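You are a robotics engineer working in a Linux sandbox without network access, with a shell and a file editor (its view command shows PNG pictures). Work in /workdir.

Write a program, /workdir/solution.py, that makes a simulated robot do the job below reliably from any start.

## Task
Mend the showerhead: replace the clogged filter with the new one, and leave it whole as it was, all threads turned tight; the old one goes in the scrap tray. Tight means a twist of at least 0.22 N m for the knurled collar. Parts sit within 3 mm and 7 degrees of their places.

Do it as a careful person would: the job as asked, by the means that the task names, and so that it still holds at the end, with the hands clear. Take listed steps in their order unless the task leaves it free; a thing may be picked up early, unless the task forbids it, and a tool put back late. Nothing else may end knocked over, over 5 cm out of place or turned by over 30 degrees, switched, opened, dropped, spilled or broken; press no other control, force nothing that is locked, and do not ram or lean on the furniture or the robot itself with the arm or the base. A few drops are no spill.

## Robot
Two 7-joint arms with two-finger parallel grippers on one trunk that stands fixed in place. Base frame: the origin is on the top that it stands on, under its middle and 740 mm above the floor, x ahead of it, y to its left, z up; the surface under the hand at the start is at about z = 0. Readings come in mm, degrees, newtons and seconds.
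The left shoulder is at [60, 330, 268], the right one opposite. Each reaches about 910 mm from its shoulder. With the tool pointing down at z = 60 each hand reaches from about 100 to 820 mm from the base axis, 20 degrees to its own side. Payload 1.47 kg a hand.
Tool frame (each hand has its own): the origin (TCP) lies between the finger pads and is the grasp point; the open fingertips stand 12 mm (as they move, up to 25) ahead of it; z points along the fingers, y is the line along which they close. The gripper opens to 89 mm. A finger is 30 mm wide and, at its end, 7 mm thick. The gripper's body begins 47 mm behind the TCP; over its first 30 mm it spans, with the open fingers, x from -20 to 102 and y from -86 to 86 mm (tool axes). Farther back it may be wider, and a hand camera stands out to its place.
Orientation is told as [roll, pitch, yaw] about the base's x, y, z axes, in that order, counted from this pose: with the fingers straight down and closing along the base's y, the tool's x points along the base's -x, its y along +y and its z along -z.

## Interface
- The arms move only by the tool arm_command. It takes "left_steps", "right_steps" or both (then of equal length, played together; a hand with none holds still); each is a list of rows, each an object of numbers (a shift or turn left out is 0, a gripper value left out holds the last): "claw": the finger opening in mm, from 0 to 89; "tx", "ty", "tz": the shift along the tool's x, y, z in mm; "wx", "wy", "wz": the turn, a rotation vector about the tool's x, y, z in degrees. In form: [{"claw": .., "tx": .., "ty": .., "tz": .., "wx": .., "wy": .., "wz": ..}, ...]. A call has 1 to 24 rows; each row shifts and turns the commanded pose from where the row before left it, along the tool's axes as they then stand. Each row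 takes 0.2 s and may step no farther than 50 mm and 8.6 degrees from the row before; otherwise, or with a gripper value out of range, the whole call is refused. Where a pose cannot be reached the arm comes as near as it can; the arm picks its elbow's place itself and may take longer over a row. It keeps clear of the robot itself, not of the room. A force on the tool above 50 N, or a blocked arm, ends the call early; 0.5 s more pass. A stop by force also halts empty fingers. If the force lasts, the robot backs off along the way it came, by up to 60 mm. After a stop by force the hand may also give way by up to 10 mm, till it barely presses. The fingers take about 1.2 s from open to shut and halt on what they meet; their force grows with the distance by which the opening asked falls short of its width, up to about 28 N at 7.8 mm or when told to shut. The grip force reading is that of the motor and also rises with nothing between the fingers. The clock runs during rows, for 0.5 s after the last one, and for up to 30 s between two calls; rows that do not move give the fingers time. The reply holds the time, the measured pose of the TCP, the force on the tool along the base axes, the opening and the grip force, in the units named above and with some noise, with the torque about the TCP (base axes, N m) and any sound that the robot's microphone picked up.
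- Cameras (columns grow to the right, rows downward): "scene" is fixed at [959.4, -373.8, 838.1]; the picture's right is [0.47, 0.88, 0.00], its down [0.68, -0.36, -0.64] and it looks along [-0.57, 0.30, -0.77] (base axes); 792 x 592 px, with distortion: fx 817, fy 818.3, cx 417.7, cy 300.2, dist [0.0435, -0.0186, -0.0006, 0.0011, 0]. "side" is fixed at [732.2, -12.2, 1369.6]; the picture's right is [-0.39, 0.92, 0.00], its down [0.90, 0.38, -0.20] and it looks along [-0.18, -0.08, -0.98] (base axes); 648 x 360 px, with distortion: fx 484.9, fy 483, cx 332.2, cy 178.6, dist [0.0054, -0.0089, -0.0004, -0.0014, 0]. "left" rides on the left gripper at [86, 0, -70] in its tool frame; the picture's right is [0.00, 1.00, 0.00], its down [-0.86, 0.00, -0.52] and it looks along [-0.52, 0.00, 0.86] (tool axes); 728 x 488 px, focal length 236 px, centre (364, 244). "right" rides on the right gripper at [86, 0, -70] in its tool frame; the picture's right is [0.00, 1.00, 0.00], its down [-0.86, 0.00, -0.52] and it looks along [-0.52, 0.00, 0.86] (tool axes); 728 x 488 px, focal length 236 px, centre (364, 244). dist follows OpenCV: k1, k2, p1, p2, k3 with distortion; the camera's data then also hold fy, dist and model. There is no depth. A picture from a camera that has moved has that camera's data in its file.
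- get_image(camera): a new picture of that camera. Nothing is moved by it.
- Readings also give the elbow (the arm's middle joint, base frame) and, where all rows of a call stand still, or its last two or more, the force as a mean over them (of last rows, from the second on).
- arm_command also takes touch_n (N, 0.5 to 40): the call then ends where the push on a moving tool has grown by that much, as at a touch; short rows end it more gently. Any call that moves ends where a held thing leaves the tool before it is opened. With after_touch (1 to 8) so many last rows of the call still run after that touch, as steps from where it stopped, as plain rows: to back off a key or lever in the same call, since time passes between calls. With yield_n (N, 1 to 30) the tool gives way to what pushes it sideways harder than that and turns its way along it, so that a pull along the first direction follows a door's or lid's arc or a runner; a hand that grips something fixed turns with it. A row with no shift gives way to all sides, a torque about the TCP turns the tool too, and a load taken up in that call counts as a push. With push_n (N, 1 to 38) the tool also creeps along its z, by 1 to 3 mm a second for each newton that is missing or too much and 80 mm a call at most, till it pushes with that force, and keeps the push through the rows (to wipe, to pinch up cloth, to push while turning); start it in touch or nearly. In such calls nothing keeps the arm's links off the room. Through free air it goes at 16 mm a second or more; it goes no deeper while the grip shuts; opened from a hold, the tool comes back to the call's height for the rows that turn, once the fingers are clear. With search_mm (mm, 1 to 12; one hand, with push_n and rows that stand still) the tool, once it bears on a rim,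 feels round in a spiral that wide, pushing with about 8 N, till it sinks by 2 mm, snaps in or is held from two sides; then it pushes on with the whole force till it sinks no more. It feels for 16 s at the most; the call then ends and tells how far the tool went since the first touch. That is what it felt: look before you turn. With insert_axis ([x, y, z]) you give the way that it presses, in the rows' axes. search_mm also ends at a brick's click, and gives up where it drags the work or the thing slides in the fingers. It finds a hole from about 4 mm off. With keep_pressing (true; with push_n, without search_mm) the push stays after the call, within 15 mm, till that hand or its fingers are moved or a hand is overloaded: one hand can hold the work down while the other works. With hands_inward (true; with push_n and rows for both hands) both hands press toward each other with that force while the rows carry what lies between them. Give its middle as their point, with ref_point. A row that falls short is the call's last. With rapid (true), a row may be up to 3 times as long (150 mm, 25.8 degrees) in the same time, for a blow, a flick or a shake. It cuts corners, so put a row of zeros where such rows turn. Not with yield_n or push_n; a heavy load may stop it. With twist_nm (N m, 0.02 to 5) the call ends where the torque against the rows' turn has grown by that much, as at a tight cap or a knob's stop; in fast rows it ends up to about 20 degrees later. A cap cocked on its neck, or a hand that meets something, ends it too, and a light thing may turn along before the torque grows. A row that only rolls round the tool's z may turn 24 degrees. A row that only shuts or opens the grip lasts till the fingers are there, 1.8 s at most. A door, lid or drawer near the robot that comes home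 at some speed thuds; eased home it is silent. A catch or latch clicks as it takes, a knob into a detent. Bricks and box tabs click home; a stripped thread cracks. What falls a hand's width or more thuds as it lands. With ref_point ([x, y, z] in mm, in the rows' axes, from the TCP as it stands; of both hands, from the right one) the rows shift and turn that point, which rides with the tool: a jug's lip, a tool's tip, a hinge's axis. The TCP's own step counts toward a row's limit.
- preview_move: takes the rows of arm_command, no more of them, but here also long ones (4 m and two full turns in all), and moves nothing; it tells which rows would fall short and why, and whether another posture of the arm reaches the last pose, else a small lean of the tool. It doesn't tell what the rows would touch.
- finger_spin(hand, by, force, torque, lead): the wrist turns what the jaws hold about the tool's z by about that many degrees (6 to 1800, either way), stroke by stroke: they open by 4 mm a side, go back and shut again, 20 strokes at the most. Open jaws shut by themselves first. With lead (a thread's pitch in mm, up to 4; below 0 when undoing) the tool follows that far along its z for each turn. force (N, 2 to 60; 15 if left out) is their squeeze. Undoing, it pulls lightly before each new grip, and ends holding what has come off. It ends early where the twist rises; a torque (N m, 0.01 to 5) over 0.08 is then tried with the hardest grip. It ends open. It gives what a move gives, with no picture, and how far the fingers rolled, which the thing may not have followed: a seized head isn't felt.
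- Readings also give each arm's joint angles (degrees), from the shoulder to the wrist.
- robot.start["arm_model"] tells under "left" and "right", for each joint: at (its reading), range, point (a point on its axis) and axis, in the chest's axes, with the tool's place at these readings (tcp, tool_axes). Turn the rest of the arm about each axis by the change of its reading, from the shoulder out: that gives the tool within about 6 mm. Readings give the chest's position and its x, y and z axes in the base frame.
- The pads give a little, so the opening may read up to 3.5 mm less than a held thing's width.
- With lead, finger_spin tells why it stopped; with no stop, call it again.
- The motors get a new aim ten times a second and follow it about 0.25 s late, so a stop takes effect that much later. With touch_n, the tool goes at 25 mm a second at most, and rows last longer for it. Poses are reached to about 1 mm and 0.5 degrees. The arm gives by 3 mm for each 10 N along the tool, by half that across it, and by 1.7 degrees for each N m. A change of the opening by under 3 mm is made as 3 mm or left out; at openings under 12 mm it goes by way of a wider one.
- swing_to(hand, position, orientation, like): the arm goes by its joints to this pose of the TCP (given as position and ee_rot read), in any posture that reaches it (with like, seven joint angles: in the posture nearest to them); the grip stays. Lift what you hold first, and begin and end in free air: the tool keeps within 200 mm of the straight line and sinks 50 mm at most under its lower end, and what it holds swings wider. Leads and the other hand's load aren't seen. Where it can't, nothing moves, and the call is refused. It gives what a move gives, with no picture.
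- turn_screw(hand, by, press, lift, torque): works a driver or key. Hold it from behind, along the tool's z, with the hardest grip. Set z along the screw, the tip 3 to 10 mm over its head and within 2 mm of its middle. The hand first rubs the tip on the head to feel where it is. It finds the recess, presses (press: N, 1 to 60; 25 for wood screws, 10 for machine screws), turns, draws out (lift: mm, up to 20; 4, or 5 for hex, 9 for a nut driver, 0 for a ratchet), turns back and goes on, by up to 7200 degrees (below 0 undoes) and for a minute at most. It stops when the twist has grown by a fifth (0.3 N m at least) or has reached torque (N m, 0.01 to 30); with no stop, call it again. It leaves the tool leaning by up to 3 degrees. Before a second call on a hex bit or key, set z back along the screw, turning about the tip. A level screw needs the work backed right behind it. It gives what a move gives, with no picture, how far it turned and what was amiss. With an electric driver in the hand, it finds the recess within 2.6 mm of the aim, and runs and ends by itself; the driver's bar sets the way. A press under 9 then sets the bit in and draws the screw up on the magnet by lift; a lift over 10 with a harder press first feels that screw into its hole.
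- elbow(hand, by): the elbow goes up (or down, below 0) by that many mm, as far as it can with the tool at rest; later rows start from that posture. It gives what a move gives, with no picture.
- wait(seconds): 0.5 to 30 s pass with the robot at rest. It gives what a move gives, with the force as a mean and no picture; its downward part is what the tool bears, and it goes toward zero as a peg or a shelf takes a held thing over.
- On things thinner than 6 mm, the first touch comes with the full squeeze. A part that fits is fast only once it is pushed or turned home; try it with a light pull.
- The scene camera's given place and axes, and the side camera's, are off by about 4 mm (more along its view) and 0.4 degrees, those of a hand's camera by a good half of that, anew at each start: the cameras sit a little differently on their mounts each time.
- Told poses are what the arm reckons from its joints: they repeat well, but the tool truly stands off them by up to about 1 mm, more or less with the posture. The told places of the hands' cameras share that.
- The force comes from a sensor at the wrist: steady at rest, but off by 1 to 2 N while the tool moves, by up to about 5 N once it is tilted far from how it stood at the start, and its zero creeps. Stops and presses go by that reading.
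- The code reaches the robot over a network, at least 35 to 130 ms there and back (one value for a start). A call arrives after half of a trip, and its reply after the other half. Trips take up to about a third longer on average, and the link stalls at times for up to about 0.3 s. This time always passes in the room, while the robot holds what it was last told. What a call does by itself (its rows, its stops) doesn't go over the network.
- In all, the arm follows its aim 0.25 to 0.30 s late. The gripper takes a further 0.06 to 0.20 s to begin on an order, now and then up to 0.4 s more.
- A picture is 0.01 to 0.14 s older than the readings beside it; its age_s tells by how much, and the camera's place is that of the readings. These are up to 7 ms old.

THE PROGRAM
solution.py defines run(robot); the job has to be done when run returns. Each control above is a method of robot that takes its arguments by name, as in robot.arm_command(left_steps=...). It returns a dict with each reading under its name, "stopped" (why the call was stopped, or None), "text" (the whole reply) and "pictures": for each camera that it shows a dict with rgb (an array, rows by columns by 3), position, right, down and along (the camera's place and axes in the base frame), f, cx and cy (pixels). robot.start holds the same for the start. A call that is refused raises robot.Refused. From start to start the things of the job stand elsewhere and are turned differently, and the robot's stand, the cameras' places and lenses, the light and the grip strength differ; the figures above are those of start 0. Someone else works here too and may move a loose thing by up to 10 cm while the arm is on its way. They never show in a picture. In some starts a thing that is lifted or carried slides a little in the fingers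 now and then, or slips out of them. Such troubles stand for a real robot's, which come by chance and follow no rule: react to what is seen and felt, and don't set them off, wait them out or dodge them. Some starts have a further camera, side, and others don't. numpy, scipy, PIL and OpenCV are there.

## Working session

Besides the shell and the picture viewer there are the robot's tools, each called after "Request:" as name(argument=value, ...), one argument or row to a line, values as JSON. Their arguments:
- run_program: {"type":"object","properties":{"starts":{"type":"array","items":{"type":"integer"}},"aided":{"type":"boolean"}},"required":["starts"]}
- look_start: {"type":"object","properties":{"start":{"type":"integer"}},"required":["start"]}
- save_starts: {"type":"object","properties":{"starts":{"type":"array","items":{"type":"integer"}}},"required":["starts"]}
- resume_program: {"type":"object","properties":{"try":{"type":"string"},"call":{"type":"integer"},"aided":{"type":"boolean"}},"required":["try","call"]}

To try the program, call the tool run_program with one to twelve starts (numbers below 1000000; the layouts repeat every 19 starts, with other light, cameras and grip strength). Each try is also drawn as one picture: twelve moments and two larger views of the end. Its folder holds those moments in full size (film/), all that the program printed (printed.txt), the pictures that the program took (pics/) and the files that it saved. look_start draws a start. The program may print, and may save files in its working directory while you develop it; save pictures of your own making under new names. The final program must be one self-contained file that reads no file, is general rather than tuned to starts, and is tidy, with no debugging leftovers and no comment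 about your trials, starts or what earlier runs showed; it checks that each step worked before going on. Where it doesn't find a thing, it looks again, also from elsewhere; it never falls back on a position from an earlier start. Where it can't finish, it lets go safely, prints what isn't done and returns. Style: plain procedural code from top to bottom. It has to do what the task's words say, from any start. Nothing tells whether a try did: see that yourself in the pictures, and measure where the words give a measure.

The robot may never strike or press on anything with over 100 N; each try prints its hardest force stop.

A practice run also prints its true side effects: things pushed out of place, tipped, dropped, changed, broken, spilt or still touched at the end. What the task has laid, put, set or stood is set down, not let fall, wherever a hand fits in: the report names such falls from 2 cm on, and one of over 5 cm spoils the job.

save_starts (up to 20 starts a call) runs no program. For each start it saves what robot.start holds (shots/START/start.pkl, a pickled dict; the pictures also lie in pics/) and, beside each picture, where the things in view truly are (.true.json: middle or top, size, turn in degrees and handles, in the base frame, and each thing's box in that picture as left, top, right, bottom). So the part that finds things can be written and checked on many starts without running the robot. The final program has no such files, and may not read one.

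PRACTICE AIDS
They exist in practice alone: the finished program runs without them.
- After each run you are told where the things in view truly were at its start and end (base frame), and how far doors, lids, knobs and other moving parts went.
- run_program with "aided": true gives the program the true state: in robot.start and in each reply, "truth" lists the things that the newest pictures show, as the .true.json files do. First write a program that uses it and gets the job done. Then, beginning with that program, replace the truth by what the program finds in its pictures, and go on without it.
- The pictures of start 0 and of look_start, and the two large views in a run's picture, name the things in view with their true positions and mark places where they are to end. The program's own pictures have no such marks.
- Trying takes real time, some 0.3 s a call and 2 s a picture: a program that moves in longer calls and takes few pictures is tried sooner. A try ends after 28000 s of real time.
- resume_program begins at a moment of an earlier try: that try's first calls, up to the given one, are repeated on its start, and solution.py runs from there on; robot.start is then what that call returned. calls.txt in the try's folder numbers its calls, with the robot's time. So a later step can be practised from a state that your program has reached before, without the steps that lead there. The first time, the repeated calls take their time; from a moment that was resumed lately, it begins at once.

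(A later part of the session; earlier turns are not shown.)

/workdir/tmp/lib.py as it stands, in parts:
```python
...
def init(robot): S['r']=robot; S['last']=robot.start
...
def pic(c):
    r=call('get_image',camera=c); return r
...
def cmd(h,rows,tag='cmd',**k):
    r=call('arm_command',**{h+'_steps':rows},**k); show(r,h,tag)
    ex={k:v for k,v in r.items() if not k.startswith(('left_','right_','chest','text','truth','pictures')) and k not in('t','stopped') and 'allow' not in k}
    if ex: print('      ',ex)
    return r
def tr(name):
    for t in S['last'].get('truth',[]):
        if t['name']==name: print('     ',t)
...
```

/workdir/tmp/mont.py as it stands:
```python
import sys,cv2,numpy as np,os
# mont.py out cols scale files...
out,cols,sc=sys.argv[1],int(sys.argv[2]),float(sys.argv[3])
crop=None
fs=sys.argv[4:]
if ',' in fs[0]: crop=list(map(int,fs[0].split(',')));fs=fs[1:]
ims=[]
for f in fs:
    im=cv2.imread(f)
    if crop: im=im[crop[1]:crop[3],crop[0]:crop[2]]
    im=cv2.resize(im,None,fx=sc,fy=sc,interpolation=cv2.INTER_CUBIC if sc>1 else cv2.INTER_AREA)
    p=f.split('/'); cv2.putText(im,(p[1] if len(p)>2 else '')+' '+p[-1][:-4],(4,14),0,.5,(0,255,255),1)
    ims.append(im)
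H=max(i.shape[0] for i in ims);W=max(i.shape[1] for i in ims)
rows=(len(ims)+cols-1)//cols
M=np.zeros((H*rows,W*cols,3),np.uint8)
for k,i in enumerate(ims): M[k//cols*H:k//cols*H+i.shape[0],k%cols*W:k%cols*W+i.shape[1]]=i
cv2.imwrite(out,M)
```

```bash
cd /workdir; grep -v "^back\|^open\|tray\|^       {'stopped\|^goto" runs/008_start0/printed.txt | sed 's/ j \[[^]]*\]//;s/ stop None//' | cut -c1-200 ; tail -1 runs/008_start0/calls.txt
```

```text
grip t 197.2 p [214.0, -93.2, 62.3] rot [-0.3, 0.2, -45.0] F [-0.3, -0.1, 0.2] T [0.01, -0.05, -0.01] w 34.1 ff 27.6
cmd t 207.4 p [399.8, -74.8, 106.5] rot [-0.2, 0.2, -45.0] F [-0.6, -0.2, 0.5] T [0.0, -0.09, -0.01] w 34.1 ff 27.5 stop stopped in row 15 (right hand): the force on the tool changed by as much as was
      {'name': 'new filter', 'centre': [400.0, -74.0, 74.0], 'size': [36.0, 36.0, 60.0], 'yaw': 73.0, 'tilt': 0, 'foot_top_z': [44.0, 104.0]}
grip t 209.0 p [399.8, -74.8, 106.5] rot [-0.2, 0.2, -45.0] F [-0.5, -0.1, 0.0] T [0.0, -0.08, -0.01] w 53.6 ff 0.1
      {'name': 'new filter', 'centre': [400.0, -74.0, 74.0], 'size': [36.0, 36.0, 60.0], 'yaw': 73.0, 'tilt': 0, 'foot_top_z': [44.0, 104.0]}
grip t 218.0 p [319.7, -205.1, 25.2] rot [-0.1, 0.0, -45.0] F [-0.3, 0.0, 0.3] T [0.01, -0.04, -0.01] w 34.8 ff 28.2
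cmd t 226.6 p [400.3, -74.5, 122.1] rot [-0.1, 0.0, -45.0] F [-0.7, -0.3, 0.6] T [0.02, -0.08, -0.01] w 34.8 ff 27.4 stop stopped in row 12 (right hand): the force on the tool changed by as much as wa
      {'name': 'diffuser disc', 'centre': [401.0, -75.0, 102.0], 'size': [36.0, 36.0, 9.0], 'yaw': 0.0, 'tilt': 0, 'foot_top_z': [97.0, 106.0]}
grip t 228.1 p [400.3, -74.5, 122.1] rot [-0.1, 0.0, -45.0] F [-0.6, -0.2, 0.1] T [0.02, -0.09, -0.01] w 54.1 ff 0.1
      {'name': 'diffuser disc', 'centre': [401.0, -75.0, 102.0], 'size': [36.0, 36.0, 9.0], 'yaw': 0.0, 'tilt': 0, 'foot_top_z': [97.0, 106.0]}
grip t 236.5 p [401.0, -235.4, 35.5] rot [-0.1, 0.1, -45.0] F [-0.6, -0.2, 0.4] T [0.01, -0.08, -0.01] w 43.7 ff 26.9
cmd t 245.3 p [400.7, -74.4, 116.1] rot [-0.1, 0.0, -45.0] F [-0.9, -0.4, 0.9] T [0.03, -0.13, -0.01] w 43.7 ff 26.9 stop stopped in row 14 (right hand): the force on the tool changed by as much as wa
      {'name': 'spray face', 'centre': [401.0, -75.0, 96.0], 'size': [49.0, 49.0, 30.0], 'yaw': -4.0, 'tilt': 0, 'foot_top_z': [81.0, 112.0]}
grip t 247.0 p [400.7, -74.4, 116.1] rot [-0.1, 0.0, -45.0] F [-0.7, -0.2, 0.2] T [0.02, -0.1, -0.01] w 61.6 ff 0.2
      {'name': 'spray face', 'centre': [401.0, -75.0, 96.0], 'size': [49.0, 49.0, 30.0], 'yaw': -4.0, 'tilt': 0, 'foot_top_z': [81.0, 112.0]}
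grip t 255.7 p [489.8, -205.5, 24.6] rot [-0.1, 0.1, -45.0] F [-0.8, -0.2, 0.4] T [0.04, -0.11, -0.01] w 57.7 ff 27.4
cmd t 267.5 p [399.6, -74.9, 99.0] rot [-0.1, 0.2, -4.7] F [-0.6, -0.2, 0.6] T [-0.01, -0.07, -0.02] w 57.7 ff 26.5 stop stopped in row 13 (right hand): the force on the tool changed by as much as was
      {'name': 'knurled collar', 'centre': [400.0, -75.0, 85.0], 'size': [58.0, 58.0, 20.0], 'yaw': 122.0, 'tilt': 0, 'foot_top_z': [75.0, 95.0]}
turn t 270.3 p [399.0, -75.2, 98.4] rot [0.0, -0.2, -124.8] F [-5.0, -2.3, 4.3] T [0.02, -0.1, 0.02] w 57.7 ff 26.6
      {'name': 'knurled collar', 'centre': [400.0, -75.0, 84.0], 'size': [58.0, 58.0, 20.0], 'yaw': 2.0, 'tilt': 0, 'foot_top_z': [74.0, 94.0]}
shut t 277.9 p [400.9, -75.2, 97.4] rot [0.1, 0.1, -4.9] F [-2.0, -2.7, 1.3] T [-0.12, -0.07, -0.01] w 57.7 ff 27.6
turn t 280.6 p [398.5, -76.4, 96.8] rot [0.0, -0.2, -124.8] F [-6.9, -6.2, 4.0] T [-0.1, -0.08, 0.03] w 57.7 ff 27.9
      {'name': 'knurled collar', 'centre': [400.0, -75.0, 83.0], 'size': [58.0, 58.0, 20.0], 'yaw': -118.0, 'tilt': 0, 'foot_top_z': [73.0, 93.0]}
shut t 288.0 p [402.9, -75.0, 97.4] rot [0.1, -0.1, -5.0] F [-1.9, -4.7, 1.9] T [0.05, -0.15, -0.01] w 57.2 ff 27.0
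turn t 290.7 p [399.1, -75.4, 96.9] rot [0.1, -0.3, -124.7] F [-7.4, -5.1, 1.1] T [-0.05, -0.17, 0.01] w 55.9 ff 24.3
      {'name': 'knurled collar', 'centre': [400.0, -75.0, 83.0], 'size': [58.0, 58.0, 20.0], 'yaw': 129.0, 'tilt': 0, 'foot_top_z': [73.0, 93.0]}
shut t 298.1 p [403.8, -75.4, 98.4] rot [0.2, 0.0, -5.6] F [-1.0, -6.4, 2.7] T [-0.17, -0.05, 0.05] w 55.9 ff 27.0
turn t 300.8 p [396.6, -78.5, 97.7] rot [-0.1, -0.7, -125.1] F [-14.9, -13.1, 4.8] T [-0.22, -0.15, 0.02] w 55.9 ff 27.9
      {'name': 'knurled collar', 'centre': [400.0, -75.0, 82.0], 'size': [58.0, 58.0, 20.0], 'yaw': 10.0, 'tilt': 0, 'foot_top_z': [72.0, 92.0]}
shut t 308.6 p [407.7, -75.6, 101.8] rot [0.2, -0.2, -5.3] F [-3.5, -15.5, 5.1] T [-0.42, -0.09, 0.14] w 55.9 ff 27.9
turn t 311.4 p [398.7, -76.4, 100.8] rot [-0.6, -0.8, -125.2] F [-17.0, -14.6, -1.2] T [-0.29, 0.18, 0.04] w 55.9 ff 28.1
      {'name': 'knurled collar', 'centre': [400.0, -75.0, 82.0], 'size': [58.0, 58.0, 20.0], 'yaw': -20.0, 'tilt': 0, 'foot_top_z': [72.0, 92.0]}
shut t 319.4 p [408.9, -76.0, 110.3] rot [0.3, -1.1, -5.0] F [-6.7, -18.3, 11.4] T [-0.49, 0.16, 0.15] w 54.9 ff 27.0
turn t 321.6 p [399.6, -67.5, 116.1] rot [0.1, 0.6, -82.0] F [-5.1, -1.4, 1.3] T [0.03, 0.02, -0.08] w 43.7 ff 27.6 stop stopped in row 8 (right hand): the held thing left the tool; the commanded pose
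      {'name': 'knurled collar', 'centre': [400.0, -75.0, 82.0], 'size': [58.0, 58.0, 20.0], 'yaw': -32.0, 'tilt': 0, 'foot_top_z': [72.0, 92.0]}
    {'name': 'new filter', 'centre': [401.0, -75.0, 74.0], 'size': [36.0, 36.0, 60.0], 'yaw': 73.0, 'tilt': 0, 'foot_top_z': [44.0, 104.0]}
    {'name': 'spray face', 'centre': [401.0, -75.0, 96.0], 'size': [49.0, 49.0, 30.0], 'yaw': -32.0, 'tilt': 0, 'foot_top_z': [81.0, 112.0]}
    {'name': 'knurled collar', 'centre': [400.0, -75.0, 82.0], 'size': [58.0, 58.0, 20.0], 'yaw': -32.0, 'tilt': 0, 'foot_top_z': [72.0, 92.0]}
230 321.8 s get_image
```

```bash
cd /workdir; grep "^goto\|^open\|^shut\|^turn" runs/008_start0/printed.txt | sed 's/ j \[[^]]*\]//;s/ stop None//' | cut -c1-120 | head -52; ls runs/007_start0/pics runs/008_start0/pics | grep png | tr '\n' ' '
```

```text
goto t 190.1 p [399.1, -75.2, 160.1] rot [-0.2, 0.2, -45.0] F [-0.4, 0.2, -0.1] T [-0.01, -0.06, 0.0] w 41.6 ff 0.0
goto t 191.8 p [213.6, -93.0, 159.6] rot [0.0, 0.0, -45.0] F [-0.2, 0.0, 0.1] T [0.02, -0.03, -0.01] w 53.6 ff 0.0
goto t 192.8 p [212.8, -93.0, 112.5] rot [-0.4, 0.1, -45.0] F [-0.6, -0.2, -0.1] T [0.03, -0.09, -0.01] w 53.6 ff 0.1
goto t 194.6 p [213.2, -92.4, 63.4] rot [-0.3, 0.2, -45.0] F [-0.3, -0.1, 0.3] T [0.02, -0.03, -0.01] w 53.6 ff 0.0
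goto t 195.6 p [214.0, -93.2, 62.2] rot [-0.3, 0.2, -45.0] F [-0.4, -0.1, 0.2] T [0.01, -0.07, -0.01] w 53.6 ff 0.1
goto t 199.2 p [212.3, -93.7, 160.1] rot [-0.3, 0.2, -45.0] F [-0.4, 0.1, -0.5] T [-0.01, -0.07, -0.01] w 34.1 ff 28.1
goto t 202.7 p [398.8, -73.7, 161.7] rot [-0.2, 0.2, -45.0] F [-0.4, 0.0, -0.6] T [-0.01, -0.06, 0.0] w 34.1 ff 28.1
goto t 203.6 p [400.3, -74.5, 158.9] rot [-0.3, 0.2, -45.0] F [-0.5, -0.3, -0.6] T [0.03, -0.07, -0.01] w 34.1 ff 27.8
goto t 210.9 p [401.0, -75.3, 158.8] rot [-0.3, 0.2, -45.0] F [-0.5, -0.1, -0.2] T [0.01, -0.07, -0.01] w 53.6 ff 0.1
goto t 212.7 p [320.4, -204.6, 159.5] rot [-0.1, 0.2, -45.1] F [-0.4, 0.1, -0.1] T [-0.01, -0.06, -0.01] w 53.6 ff 0.0
goto t 214.0 p [320.8, -204.6, 75.1] rot [-0.2, 0.1, -45.0] F [-0.5, -0.1, -0.1] T [0.02, -0.07, -0.01] w 53.6 ff 0.0
goto t 215.7 p [321.0, -205.4, 25.3] rot [-0.1, 0.1, -45.0] F [-0.6, -0.1, -0.1] T [0.01, -0.1, -0.01] w 53.6 ff 0.2
goto t 216.5 p [319.7, -205.1, 25.2] rot [-0.1, 0.0, -45.0] F [-0.4, -0.1, 0.0] T [0.02, -0.06, -0.01] w 53.6 ff 0.0
goto t 220.1 p [321.5, -205.2, 140.1] rot [-0.1, 0.0, -45.0] F [-0.6, -0.1, -0.1] T [-0.01, -0.09, -0.02] w 34.8 ff 28.4
goto t 222.5 p [400.1, -74.3, 139.8] rot [-0.1, 0.0, -45.0] F [-0.5, -0.1, -0.2] T [0.0, -0.08, -0.01] w 34.8 ff 27.8
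goto t 223.4 p [400.0, -74.6, 139.8] rot [-0.1, 0.0, -45.0] F [-0.4, -0.2, -0.1] T [0.02, -0.06, -0.01] w 34.8 ff 27.2
goto t 229.0 p [399.2, -75.2, 159.9] rot [0.0, 0.0, -45.0] F [-0.3, 0.0, -0.1] T [-0.01, -0.05, -0.02] w 54.1 ff 0.0
goto t 230.6 p [401.2, -235.2, 160.0] rot [0.1, 0.1, -45.0] F [-0.3, -0.2, 0.0] T [0.01, -0.04, -0.01] w 61.9 ff 0.1
goto t 231.7 p [401.3, -235.0, 85.8] rot [-0.2, 0.1, -45.0] F [-0.5, -0.1, 0.4] T [0.01, -0.09, -0.03] w 61.9 ff 0.1
goto t 233.4 p [401.0, -235.3, 35.1] rot [-0.1, 0.1, -45.0] F [-0.6, 0.0, 0.1] T [-0.01, -0.09, -0.01] w 61.9 ff 0.0
goto t 234.3 p [401.0, -235.4, 35.5] rot [-0.1, 0.1, -45.0] F [-0.6, -0.1, 0.1] T [0.01, -0.08, -0.01] w 61.9 ff 0.1
goto t 238.6 p [400.0, -234.2, 150.0] rot [-0.1, 0.1, -45.0] F [-0.5, -0.2, -0.1] T [0.02, -0.07, -0.03] w 43.7 ff 26.5
goto t 240.9 p [400.4, -74.8, 150.0] rot [-0.1, 0.0, -45.0] F [-0.7, -0.4, -0.2] T [0.06, -0.11, -0.01] w 43.7 ff 27.7
goto t 241.8 p [400.6, -74.9, 150.0] rot [-0.1, 0.0, -45.0] F [-0.6, -0.3, -0.2] T [0.04, -0.1, 0.0] w 43.7 ff 26.6
goto t 248.1 p [399.1, -75.3, 159.3] rot [0.0, 0.0, -45.0] F [-0.9, -0.3, 0.0] T [0.03, -0.13, -0.02] w 61.6 ff 0.1
goto t 249.7 p [490.8, -205.5, 160.9] rot [0.0, 0.2, -45.0] F [-0.7, -0.2, 0.1] T [0.02, -0.11, -0.01] w 75.7 ff 0.0
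goto t 251.0 p [490.7, -205.1, 74.5] rot [-0.1, 0.1, -45.0] F [-0.5, 0.0, 0.3] T [0.0, -0.08, -0.02] w 75.7 ff 0.0
goto t 252.7 p [489.7, -205.6, 24.2] rot [-0.1, 0.1, -45.0] F [-0.7, -0.2, 0.0] T [0.03, -0.11, -0.02] w 75.7 ff 0.0
goto t 253.6 p [489.7, -205.5, 24.5] rot [0.0, 0.1, -45.0] F [-0.8, -0.4, 0.1] T [0.05, -0.12, -0.02] w 75.7 ff 0.0
goto t 257.9 p [490.4, -205.5, 145.0] rot [-0.1, 0.1, -45.0] F [-0.6, -0.1, -0.1] T [0.01, -0.1, -0.03] w 57.7 ff 26.9
goto t 260.2 p [400.7, -74.6, 145.1] rot [-0.1, 0.0, -45.0] F [-0.7, -0.2, -0.1] T [0.02, -0.1, -0.01] w 57.7 ff 27.2
goto t 261.2 p [399.2, -74.9, 144.7] rot [-0.1, 0.0, -45.0] F [-0.6, -0.2, -0.2] T [0.03, -0.09, -0.02] w 57.7 ff 27.3
goto t 263.2 p [400.6, -74.5, 145.5] rot [0.0, 0.1, -5.1] F [-0.7, -0.1, -0.2] T [0.02, -0.11, -0.02] w 57.7 ff 27.6
goto t 264.1 p [400.1, -75.4, 145.2] rot [0.0, 0.1, -4.7] F [-0.6, -0.1, -0.2] T [0.01, -0.08, -0.02] w 57.7 ff 26.9
turn t 270.3 p [399.0, -75.2, 98.4] rot [0.0, -0.2, -124.8] F [-5.0, -2.3, 4.3] T [0.02, -0.1, 0.02] w 57.7 ff 26.6
open t 272.0 p [399.0, -75.3, 98.3] rot [0.0, -0.2, -125.0] F [-0.7, -0.1, 0.2] T [0.0, -0.1, -0.02] w 67.6 ff 0.1
goto t 275.9 p [400.9, -74.4, 97.3] rot [0.2, 0.1, -4.7] F [-0.8, -0.3, 0.1] T [0.05, -0.11, -0.01] w 67.6 ff 0.0
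shut t 277.9 p [400.9, -75.2, 97.4] rot [0.1, 0.1, -4.9] F [-2.0, -2.7, 1.3] T [-0.12, -0.07, -0.01] w 57.7 ff 27.6
turn t 280.6 p [398.5, -76.4, 96.8] rot [0.0, -0.2, -124.8] F [-6.9, -6.2, 4.0] T [-0.1, -0.08, 0.03] w 57.7 ff 27.9
open t 282.5 p [398.4, -76.4, 96.8] rot [0.0, -0.2, -124.8] F [-0.5, -0.4, 0.2] T [0.04, -0.08, -0.01] w 67.6 ff 0.0
goto t 286.2 p [402.7, -73.2, 96.8] rot [0.4, -0.1, -5.0] F [-0.7, -0.1, 0.2] T [0.01, -0.09, -0.01] w 67.6 ff 0.1
shut t 288.0 p [402.9, -75.0, 97.4] rot [0.1, -0.1, -5.0] F [-1.9, -4.7, 1.9] T [0.05, -0.15, -0.01] w 57.2 ff 27.0
turn t 290.7 p [399.1, -75.4, 96.9] rot [0.1, -0.3, -124.7] F [-7.4, -5.1, 1.1] T [-0.05, -0.17, 0.01] w 55.9 ff 24.3
open t 292.6 p [399.0, -75.4, 96.9] rot [0.1, -0.3, -124.7] F [-0.7, -0.4, 0.2] T [0.05, -0.11, -0.01] w 68.4 ff 0.0
goto t 296.3 p [403.9, -72.1, 98.4] rot [0.6, -0.1, -5.3] F [-0.8, -0.2, 0.2] T [0.02, -0.12, -0.03] w 68.4 ff 0.1
shut t 298.1 p [403.8, -75.4, 98.4] rot [0.2, 0.0, -5.6] F [-1.0, -6.4, 2.7] T [-0.17, -0.05, 0.05] w 55.9 ff 27.0
turn t 300.8 p [396.6, -78.5, 97.7] rot [-0.1, -0.7, -125.1] F [-14.9, -13.1, 4.8] T [-0.22, -0.15, 0.02] w 55.9 ff 27.9
open t 302.7 p [396.5, -78.5, 97.7] rot [-0.1, -0.6, -125.1] F [-0.6, -0.3, 0.3] T [0.03, -0.1, -0.02] w 68.4 ff 0.1
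goto t 306.6 p [407.4, -69.5, 100.9] rot [1.1, -0.6, -5.0] F [-2.1, -2.5, -0.3] T [-0.01, -0.12, -0.04] w 68.9 ff 1.1
shut t 308.6 p [407.7, -75.6, 101.8] rot [0.2, -0.2, -5.3] F [-3.5, -15.5, 5.1] T [-0.42, -0.09, 0.14] w 55.9 ff 27.9
turn t 311.4 p [398.7, -76.4, 100.8] rot [-0.6, -0.8, -125.2] F [-17.0, -14.6, -1.2] T [-0.29, 0.18, 0.04] w 55.9 ff 28.
open t 313.4 p [398.6, -76.5, 100.8] rot [-0.6, -0.7, -125.2] F [-0.8, -0.2, 0.3] T [0.03, -0.12, -0.01] w 68.4 ff 0.0
000_left.png 000_right.png 000_scene.png 000_side.png 002_right.png 004_right.png 007_right.png 009_right.png 083_right.png 090_right.png 093_right.png 097_right.png 100_right.png 102_right.png 107_right.png 111_right.png 114_right.png 118_right.png 120_right.png 124_right.png 128_right.png 131_right.png 135_right.png 137_right.png 139_right.png 143_right.png 146_right.png 148_right.png 150_right.png 154_right.png 157_right.png 160_right.png 164_right.png 166_right.png 167_right.png 171_right.png 176_right.png 180_right.png 183_right.png 186_right.png 189_right.png 193_right.png 198_right.png 200_right.png 203_right.png 207_right.png 211_right.png 215_right.png 218_right.png 221_right.png 224_right.png 228_right.png 233_right.png 237_right.png 239_right.png 245_right.png 251_right.png 256_right.png 262_right.png 267_right.png 
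```

```bash
cd /workdir; P=runs/007_start0/pics;Q=runs/008_start0/pics; python3 tmp/mont.py tmp/a.png 4 1.55 214,140,514,440 $P/004_right.png $P/083_right.png $P/090_right.png $P/093_right.png  $P/097_right.png $P/102_right.png $P/111_right.png $P/114_right.png  $P/120_right.png $P/128_right.png $P/131_right.png $P/137_right.png $P/139_right.png $P/146_right.png $P/154_right.png $Q/176_right.png $Q/180_right.png $Q/183_right.png $Q/189_right.png  $Q/198_right.png
```

```text
(no output)
```

View /workdir/tmp/a.png

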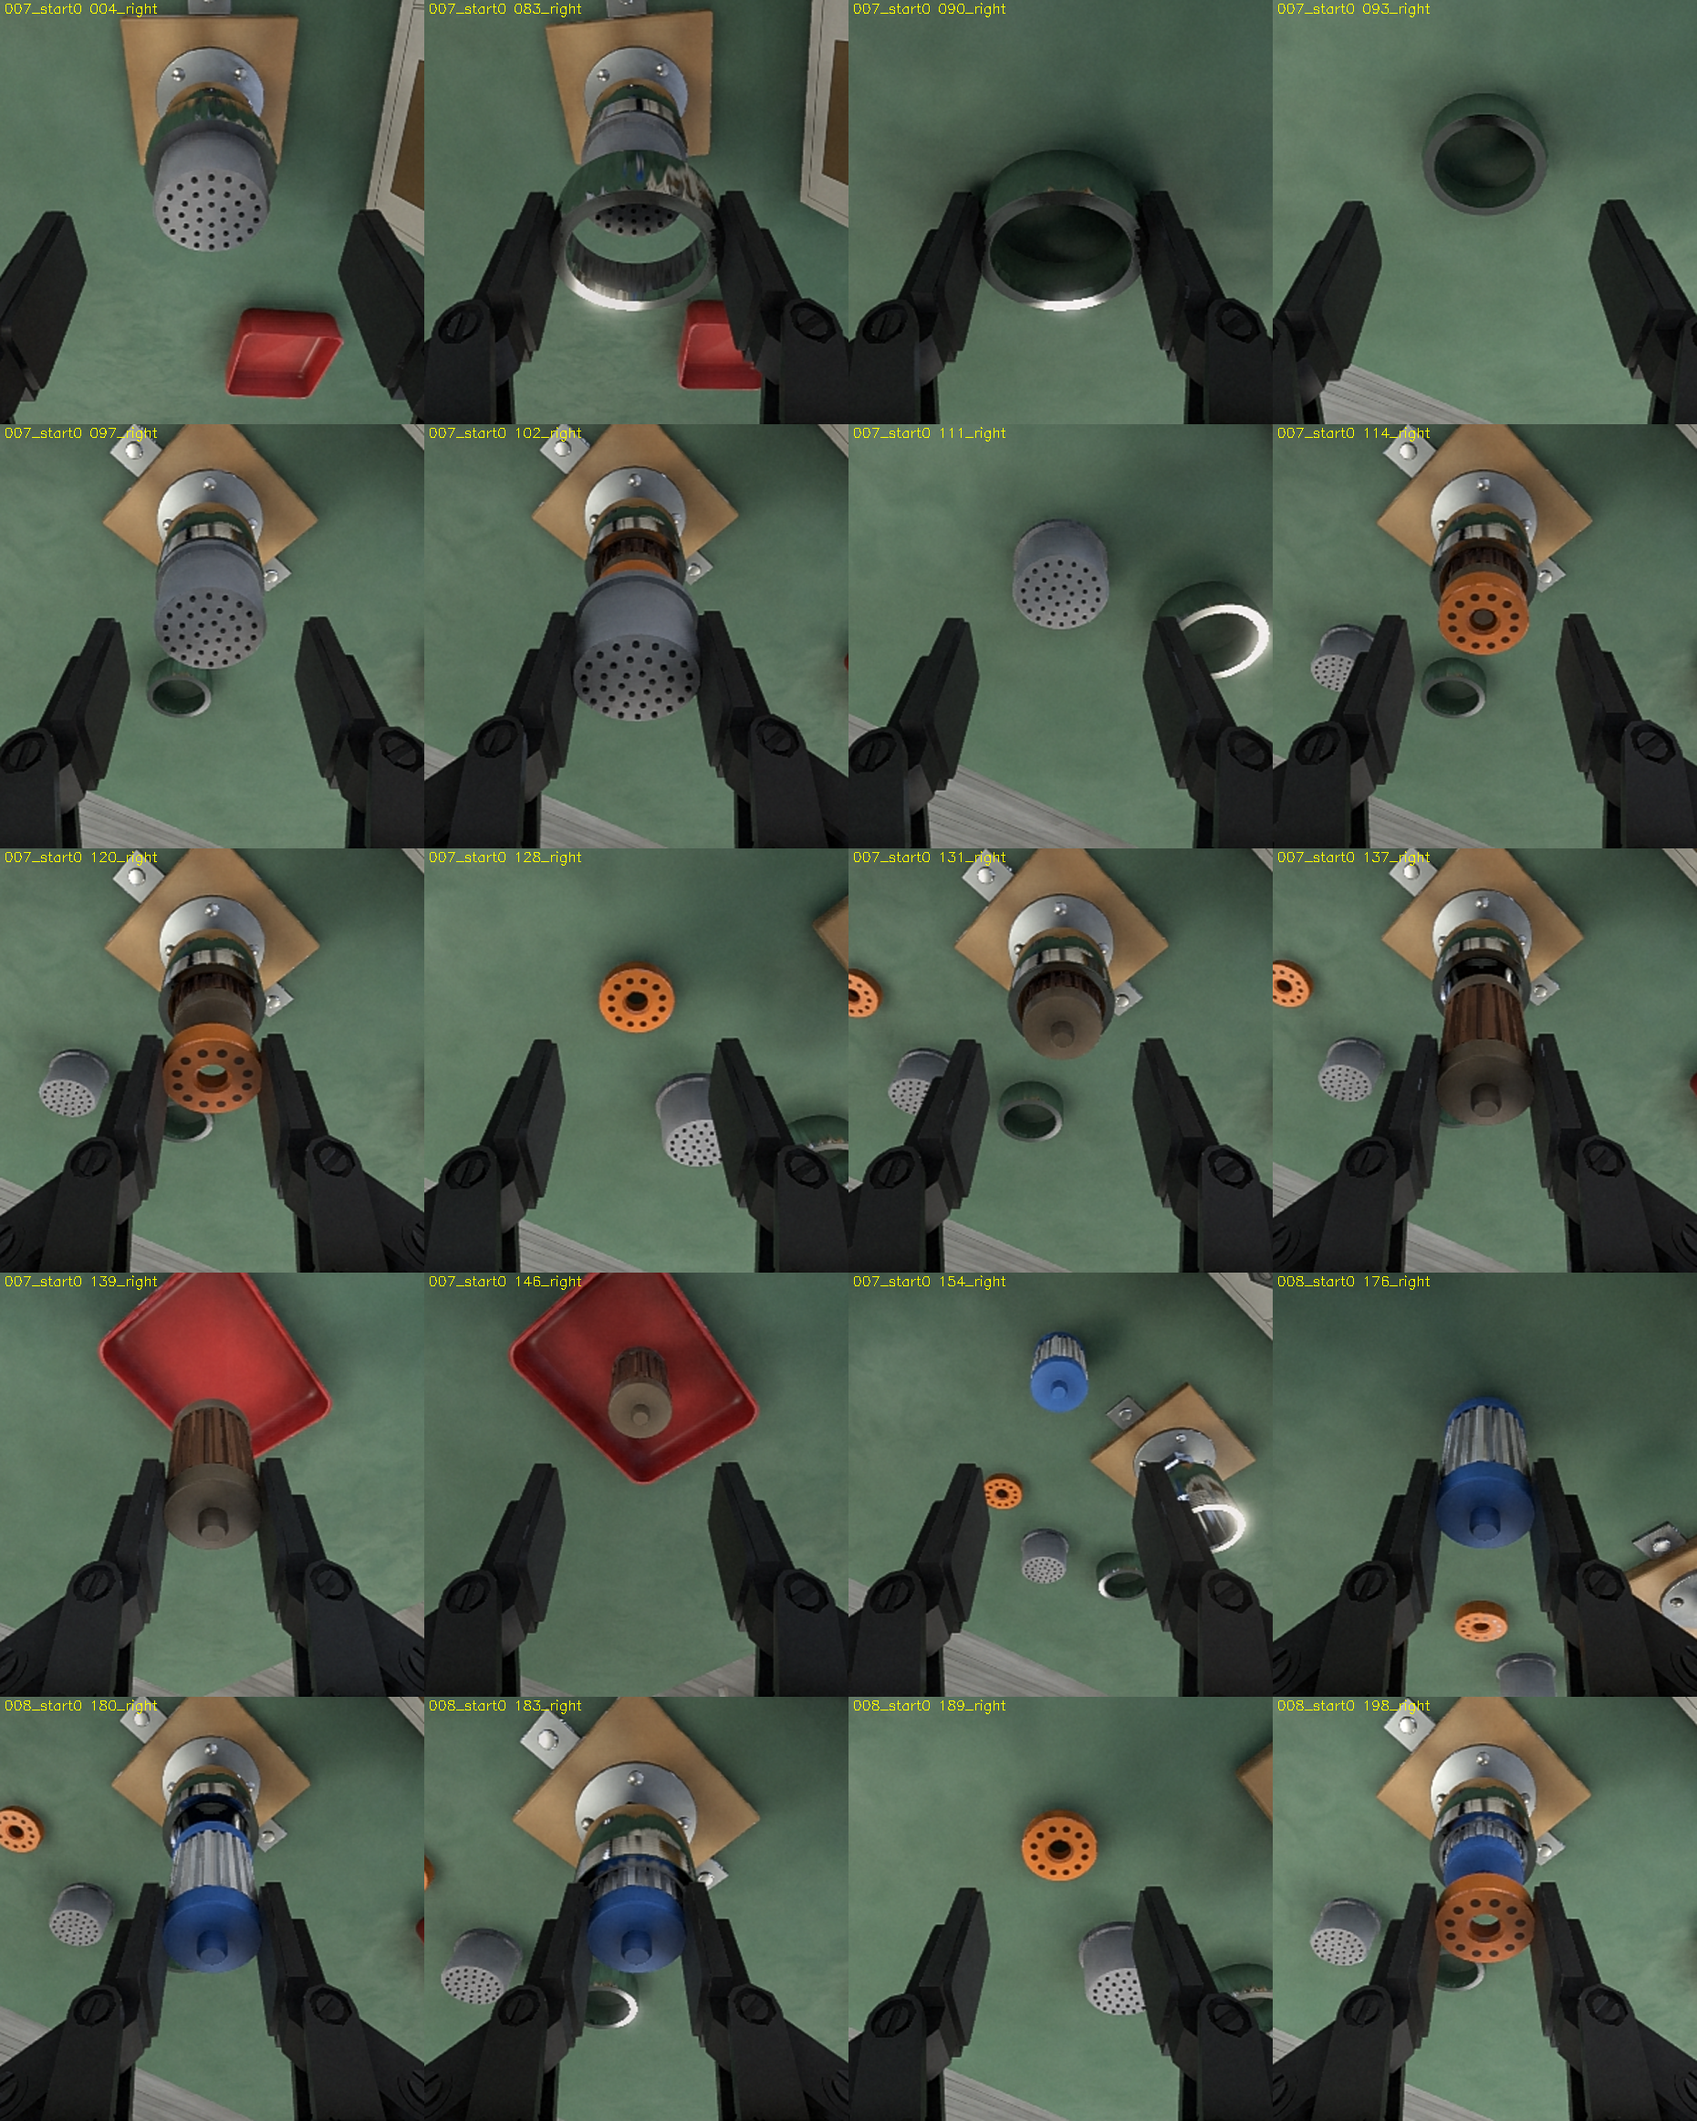

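```bash
cd /workdir; grep -n " 26[4-7]\.[0-9] s\| 203\.[0-9] s\| 223\.[0-9] s\| 241\.[0-9] s" runs/008_start0/calls.txt
cat tmp/lib.py > solution.py; cat >> solution.py <<'E'
def run(robot):
    init(robot)
    h='right'
    print(robot.preview_move(right_steps=[{'tz':-100}])['text'])
    cmd(h,[{'tz':1.5}])
    for i in range(8):
        r=cmd(h,[{'wz':20}]*6,'turn',twist_nm=0.3); pic(h); tr('knurled collar')
        if r['stopped']: break
        cmd(h,[{'claw':68}]+[{'wz':-20}]*6+[{'tz':0.65},{'claw':0}],'regrip')
    for i in range(50):
        r=cmd(h,[{'wz':3},{},{},{}],'slow')
        if i%10==9: pic(h); tr('knurled collar'); tr('spray face')
        if 'sound' in r['text']: print(r['text'])
E
```

```text
150:150 203.6 s arm_command
151:151 203.7 s get_image
166:166 223.4 s arm_command
167:167 223.6 s get_image
182:182 241.8 s arm_command
183:183 241.9 s get_image
201:201 264.1 s arm_command
202:202 267.5 s arm_command
203:203 267.6 s get_image
```

Request:
resume_program(
  try="008_start0",
  call=203,
  aided=true,
)

```text
start 0: the program ran to its end; ended at 399 s after 81 calls; force stops 0; side effects: shower collar is still touched; picture: runs/009_start0/film.png
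truly, at the start (base frame, mm): new filter middle [269.0, -78.0, 30.0], turned 75.0 degrees; spray face middle [400.0, -75.0, 96.0], turned 0.0 degrees; knurled collar middle [400.0, -75.0, 79.0], turned 0.0 degrees; scrap tray top [696.0, -2.0, 4.0], turned -7.0 degrees; leaflet middle [284.0, 122.0, 133.0], turned 6.0 degrees
truly, at the end (base frame, mm): new filter middle [400.0, -75.0, 74.0], turned 73.0 degrees; diffuser disc middle [401.0, -75.0, 102.0], turned 0.0 degrees; spray face middle [401.0, -75.0, 96.0], turned -1.0 degrees; knurled collar middle [400.0, -75.0, 79.0], turned 108.0 degrees; clogged filter middle [697.0, -2.0, 34.0], turned 0.0 degrees; scrap tray top [696.0, -2.0, 4.0], turned -7.0 degrees; leaflet middle [284.0, 122.0, 133.0], turned 6.0 degrees; scrap tray middle [696.0, -2.0, 14.0], turned -7.0 degrees
 137.0, -1.8, 38.7, -20.1] stop None
slow t 382.6 p [398.8, -75.8, 88.1] rot [-0.3, -0.2, -124.7] F [-4.5, -3.8, 0.2] T [-0.07, 0.06, -0.06] w 57.7 ff 26.7 j [20.8, 4.7, 16.0, 137.1, -1.7, 38.6, -17.3] stop None
      {'name': 'knurled collar', 'centre': [400.0, -75.0, 79.0], 'size': [58.0, 58.0, 20.0], 'yaw': 121.0, 'tilt': 0, 'foot_top_z': [69.0, 89.0]}
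      {'name': 'spray face', 'centre': [401.0, -75.0, 96.0], 'size': [49.0, 49.0, 30.0], 'yaw': -1.0, 'tilt': 0, 'foot_top_z': [81.0, 112.0]}
slow t 384.2 p [398.8, -75.5, 88.0] rot [-0.2, -0.5, -127.5] F [-4.5, -4.0, 0.2] T [0.05, -0.06, 0.09] w 57.7 ff 26.8 j [21.0, 4.9, 15.8, 136.9, -2.1, 38.9, -14.0] stop None
slow t 385.7 p [399.3, -75.0, 88.2] rot [0.0, -0.3, -130.1] F [-3.4, -3.1, 0.0] T [0.09, 0.1, 0.21] w 57.7 ff 26.3 j [21.2, 4.9, 15.7, 137.0, -2.2, 38.6, -11.3] stop None
slow t 387.2 p [399.9, -74.4, 88.2] rot [-0.1, 0.0, -133.4] F [-3.0, 2.1, 0.2] T [-0.09, -0.29, 0.17] w 57.2 ff 25.6 j [21.3, 4.9, 15.6, 137.0, -1.9, 38.4, -8.2] stop None
slow t 389.5 p [399.8, -74.5, 88.5] rot [0.0, -0.1, -136.8] F [-1.0, 0.4, 0.2] T [-0.2, -0.45, -0.18] w 56.4 ff 23.4 j [21.5, 4.8, 15.4, 137.0, -2.0, 38.5, -4.8] stop None
slow t 390.9 p [399.7, -74.6, 88.7] rot [0.0, -0.1, -139.5] F [-1.1, -0.3, 0.2] T [0.21, 0.01, 0.34] w 55.9 ff 22.4 j [21.6, 4.8, 15.3, 137.0, -2.1, 38.5, -2.0] stop None
slow t 392.4 p [399.7, -74.7, 88.7] rot [0.0, -0.1, -142.3] F [-1.6, -0.2, 0.1] T [0.08, -0.09, 0.46] w 55.9 ff 22.6 j [21.8, 4.8, 15.1, 137.0, -2.1, 38.6, 0.8] stop None
slow t 393.9 p [399.6, -74.7, 88.9] rot [0.1, -0.1, -144.9] F [-1.3, 0.0, 0.1] T [0.17, -0.05, 0.59] w 55.9 ff 22.7 j [21.9, 4.7, 15.0, 137.0, -2.1, 38.6, 3.4] stop None
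slow t 395.4 p [399.6, -74.8, 89.1] rot [0.1, -0.1, -147.6] F [-1.0, -0.1, 0.1] T [-0.43, -0.4, 0.46] w 56.4 ff 23.2 j [22.0, 4.7, 14.9, 136.9, -2.1, 38.7, 6.2] stop None
slow t 396.9 p [399.8, -74.6, 89.4] rot [0.1, 0.0, -150.8] F [-0.5, -1.3, 0.2] T [-0.2, -0.29, 0.43] w 56.7 ff 24.7 j [22.2, 4.6, 14.8, 137.0, -2.0, 38.5, 9.3] stop None
slow t 398.4 p [399.6, -74.7, 89.4] rot [0.1, 0.0, -153.9] F [-0.8, -1.1, 0.4] T [0.36, -0.01, 0.6] w 57.7 ff 25.5 j [22.3, 4.6, 14.6, 137.0, -2.1, 38.6, 12.5] stop None
      {'name': 'knurled collar', 'centre': [400.0, -75.0, 79.0], 'size': [58.0, 58.0, 20.0], 'yaw': 108.0, 'tilt': 0, 'foot_top_z': [69.0, 89.0]}
      {'name': 'spray face', 'centre': [401.0, -75.0, 96.0], 'size': [49.0, 49.0, 30.0], 'yaw': -1.0, 'tilt': 0, 'foot_top_z': [81.0, 112.0]}
```

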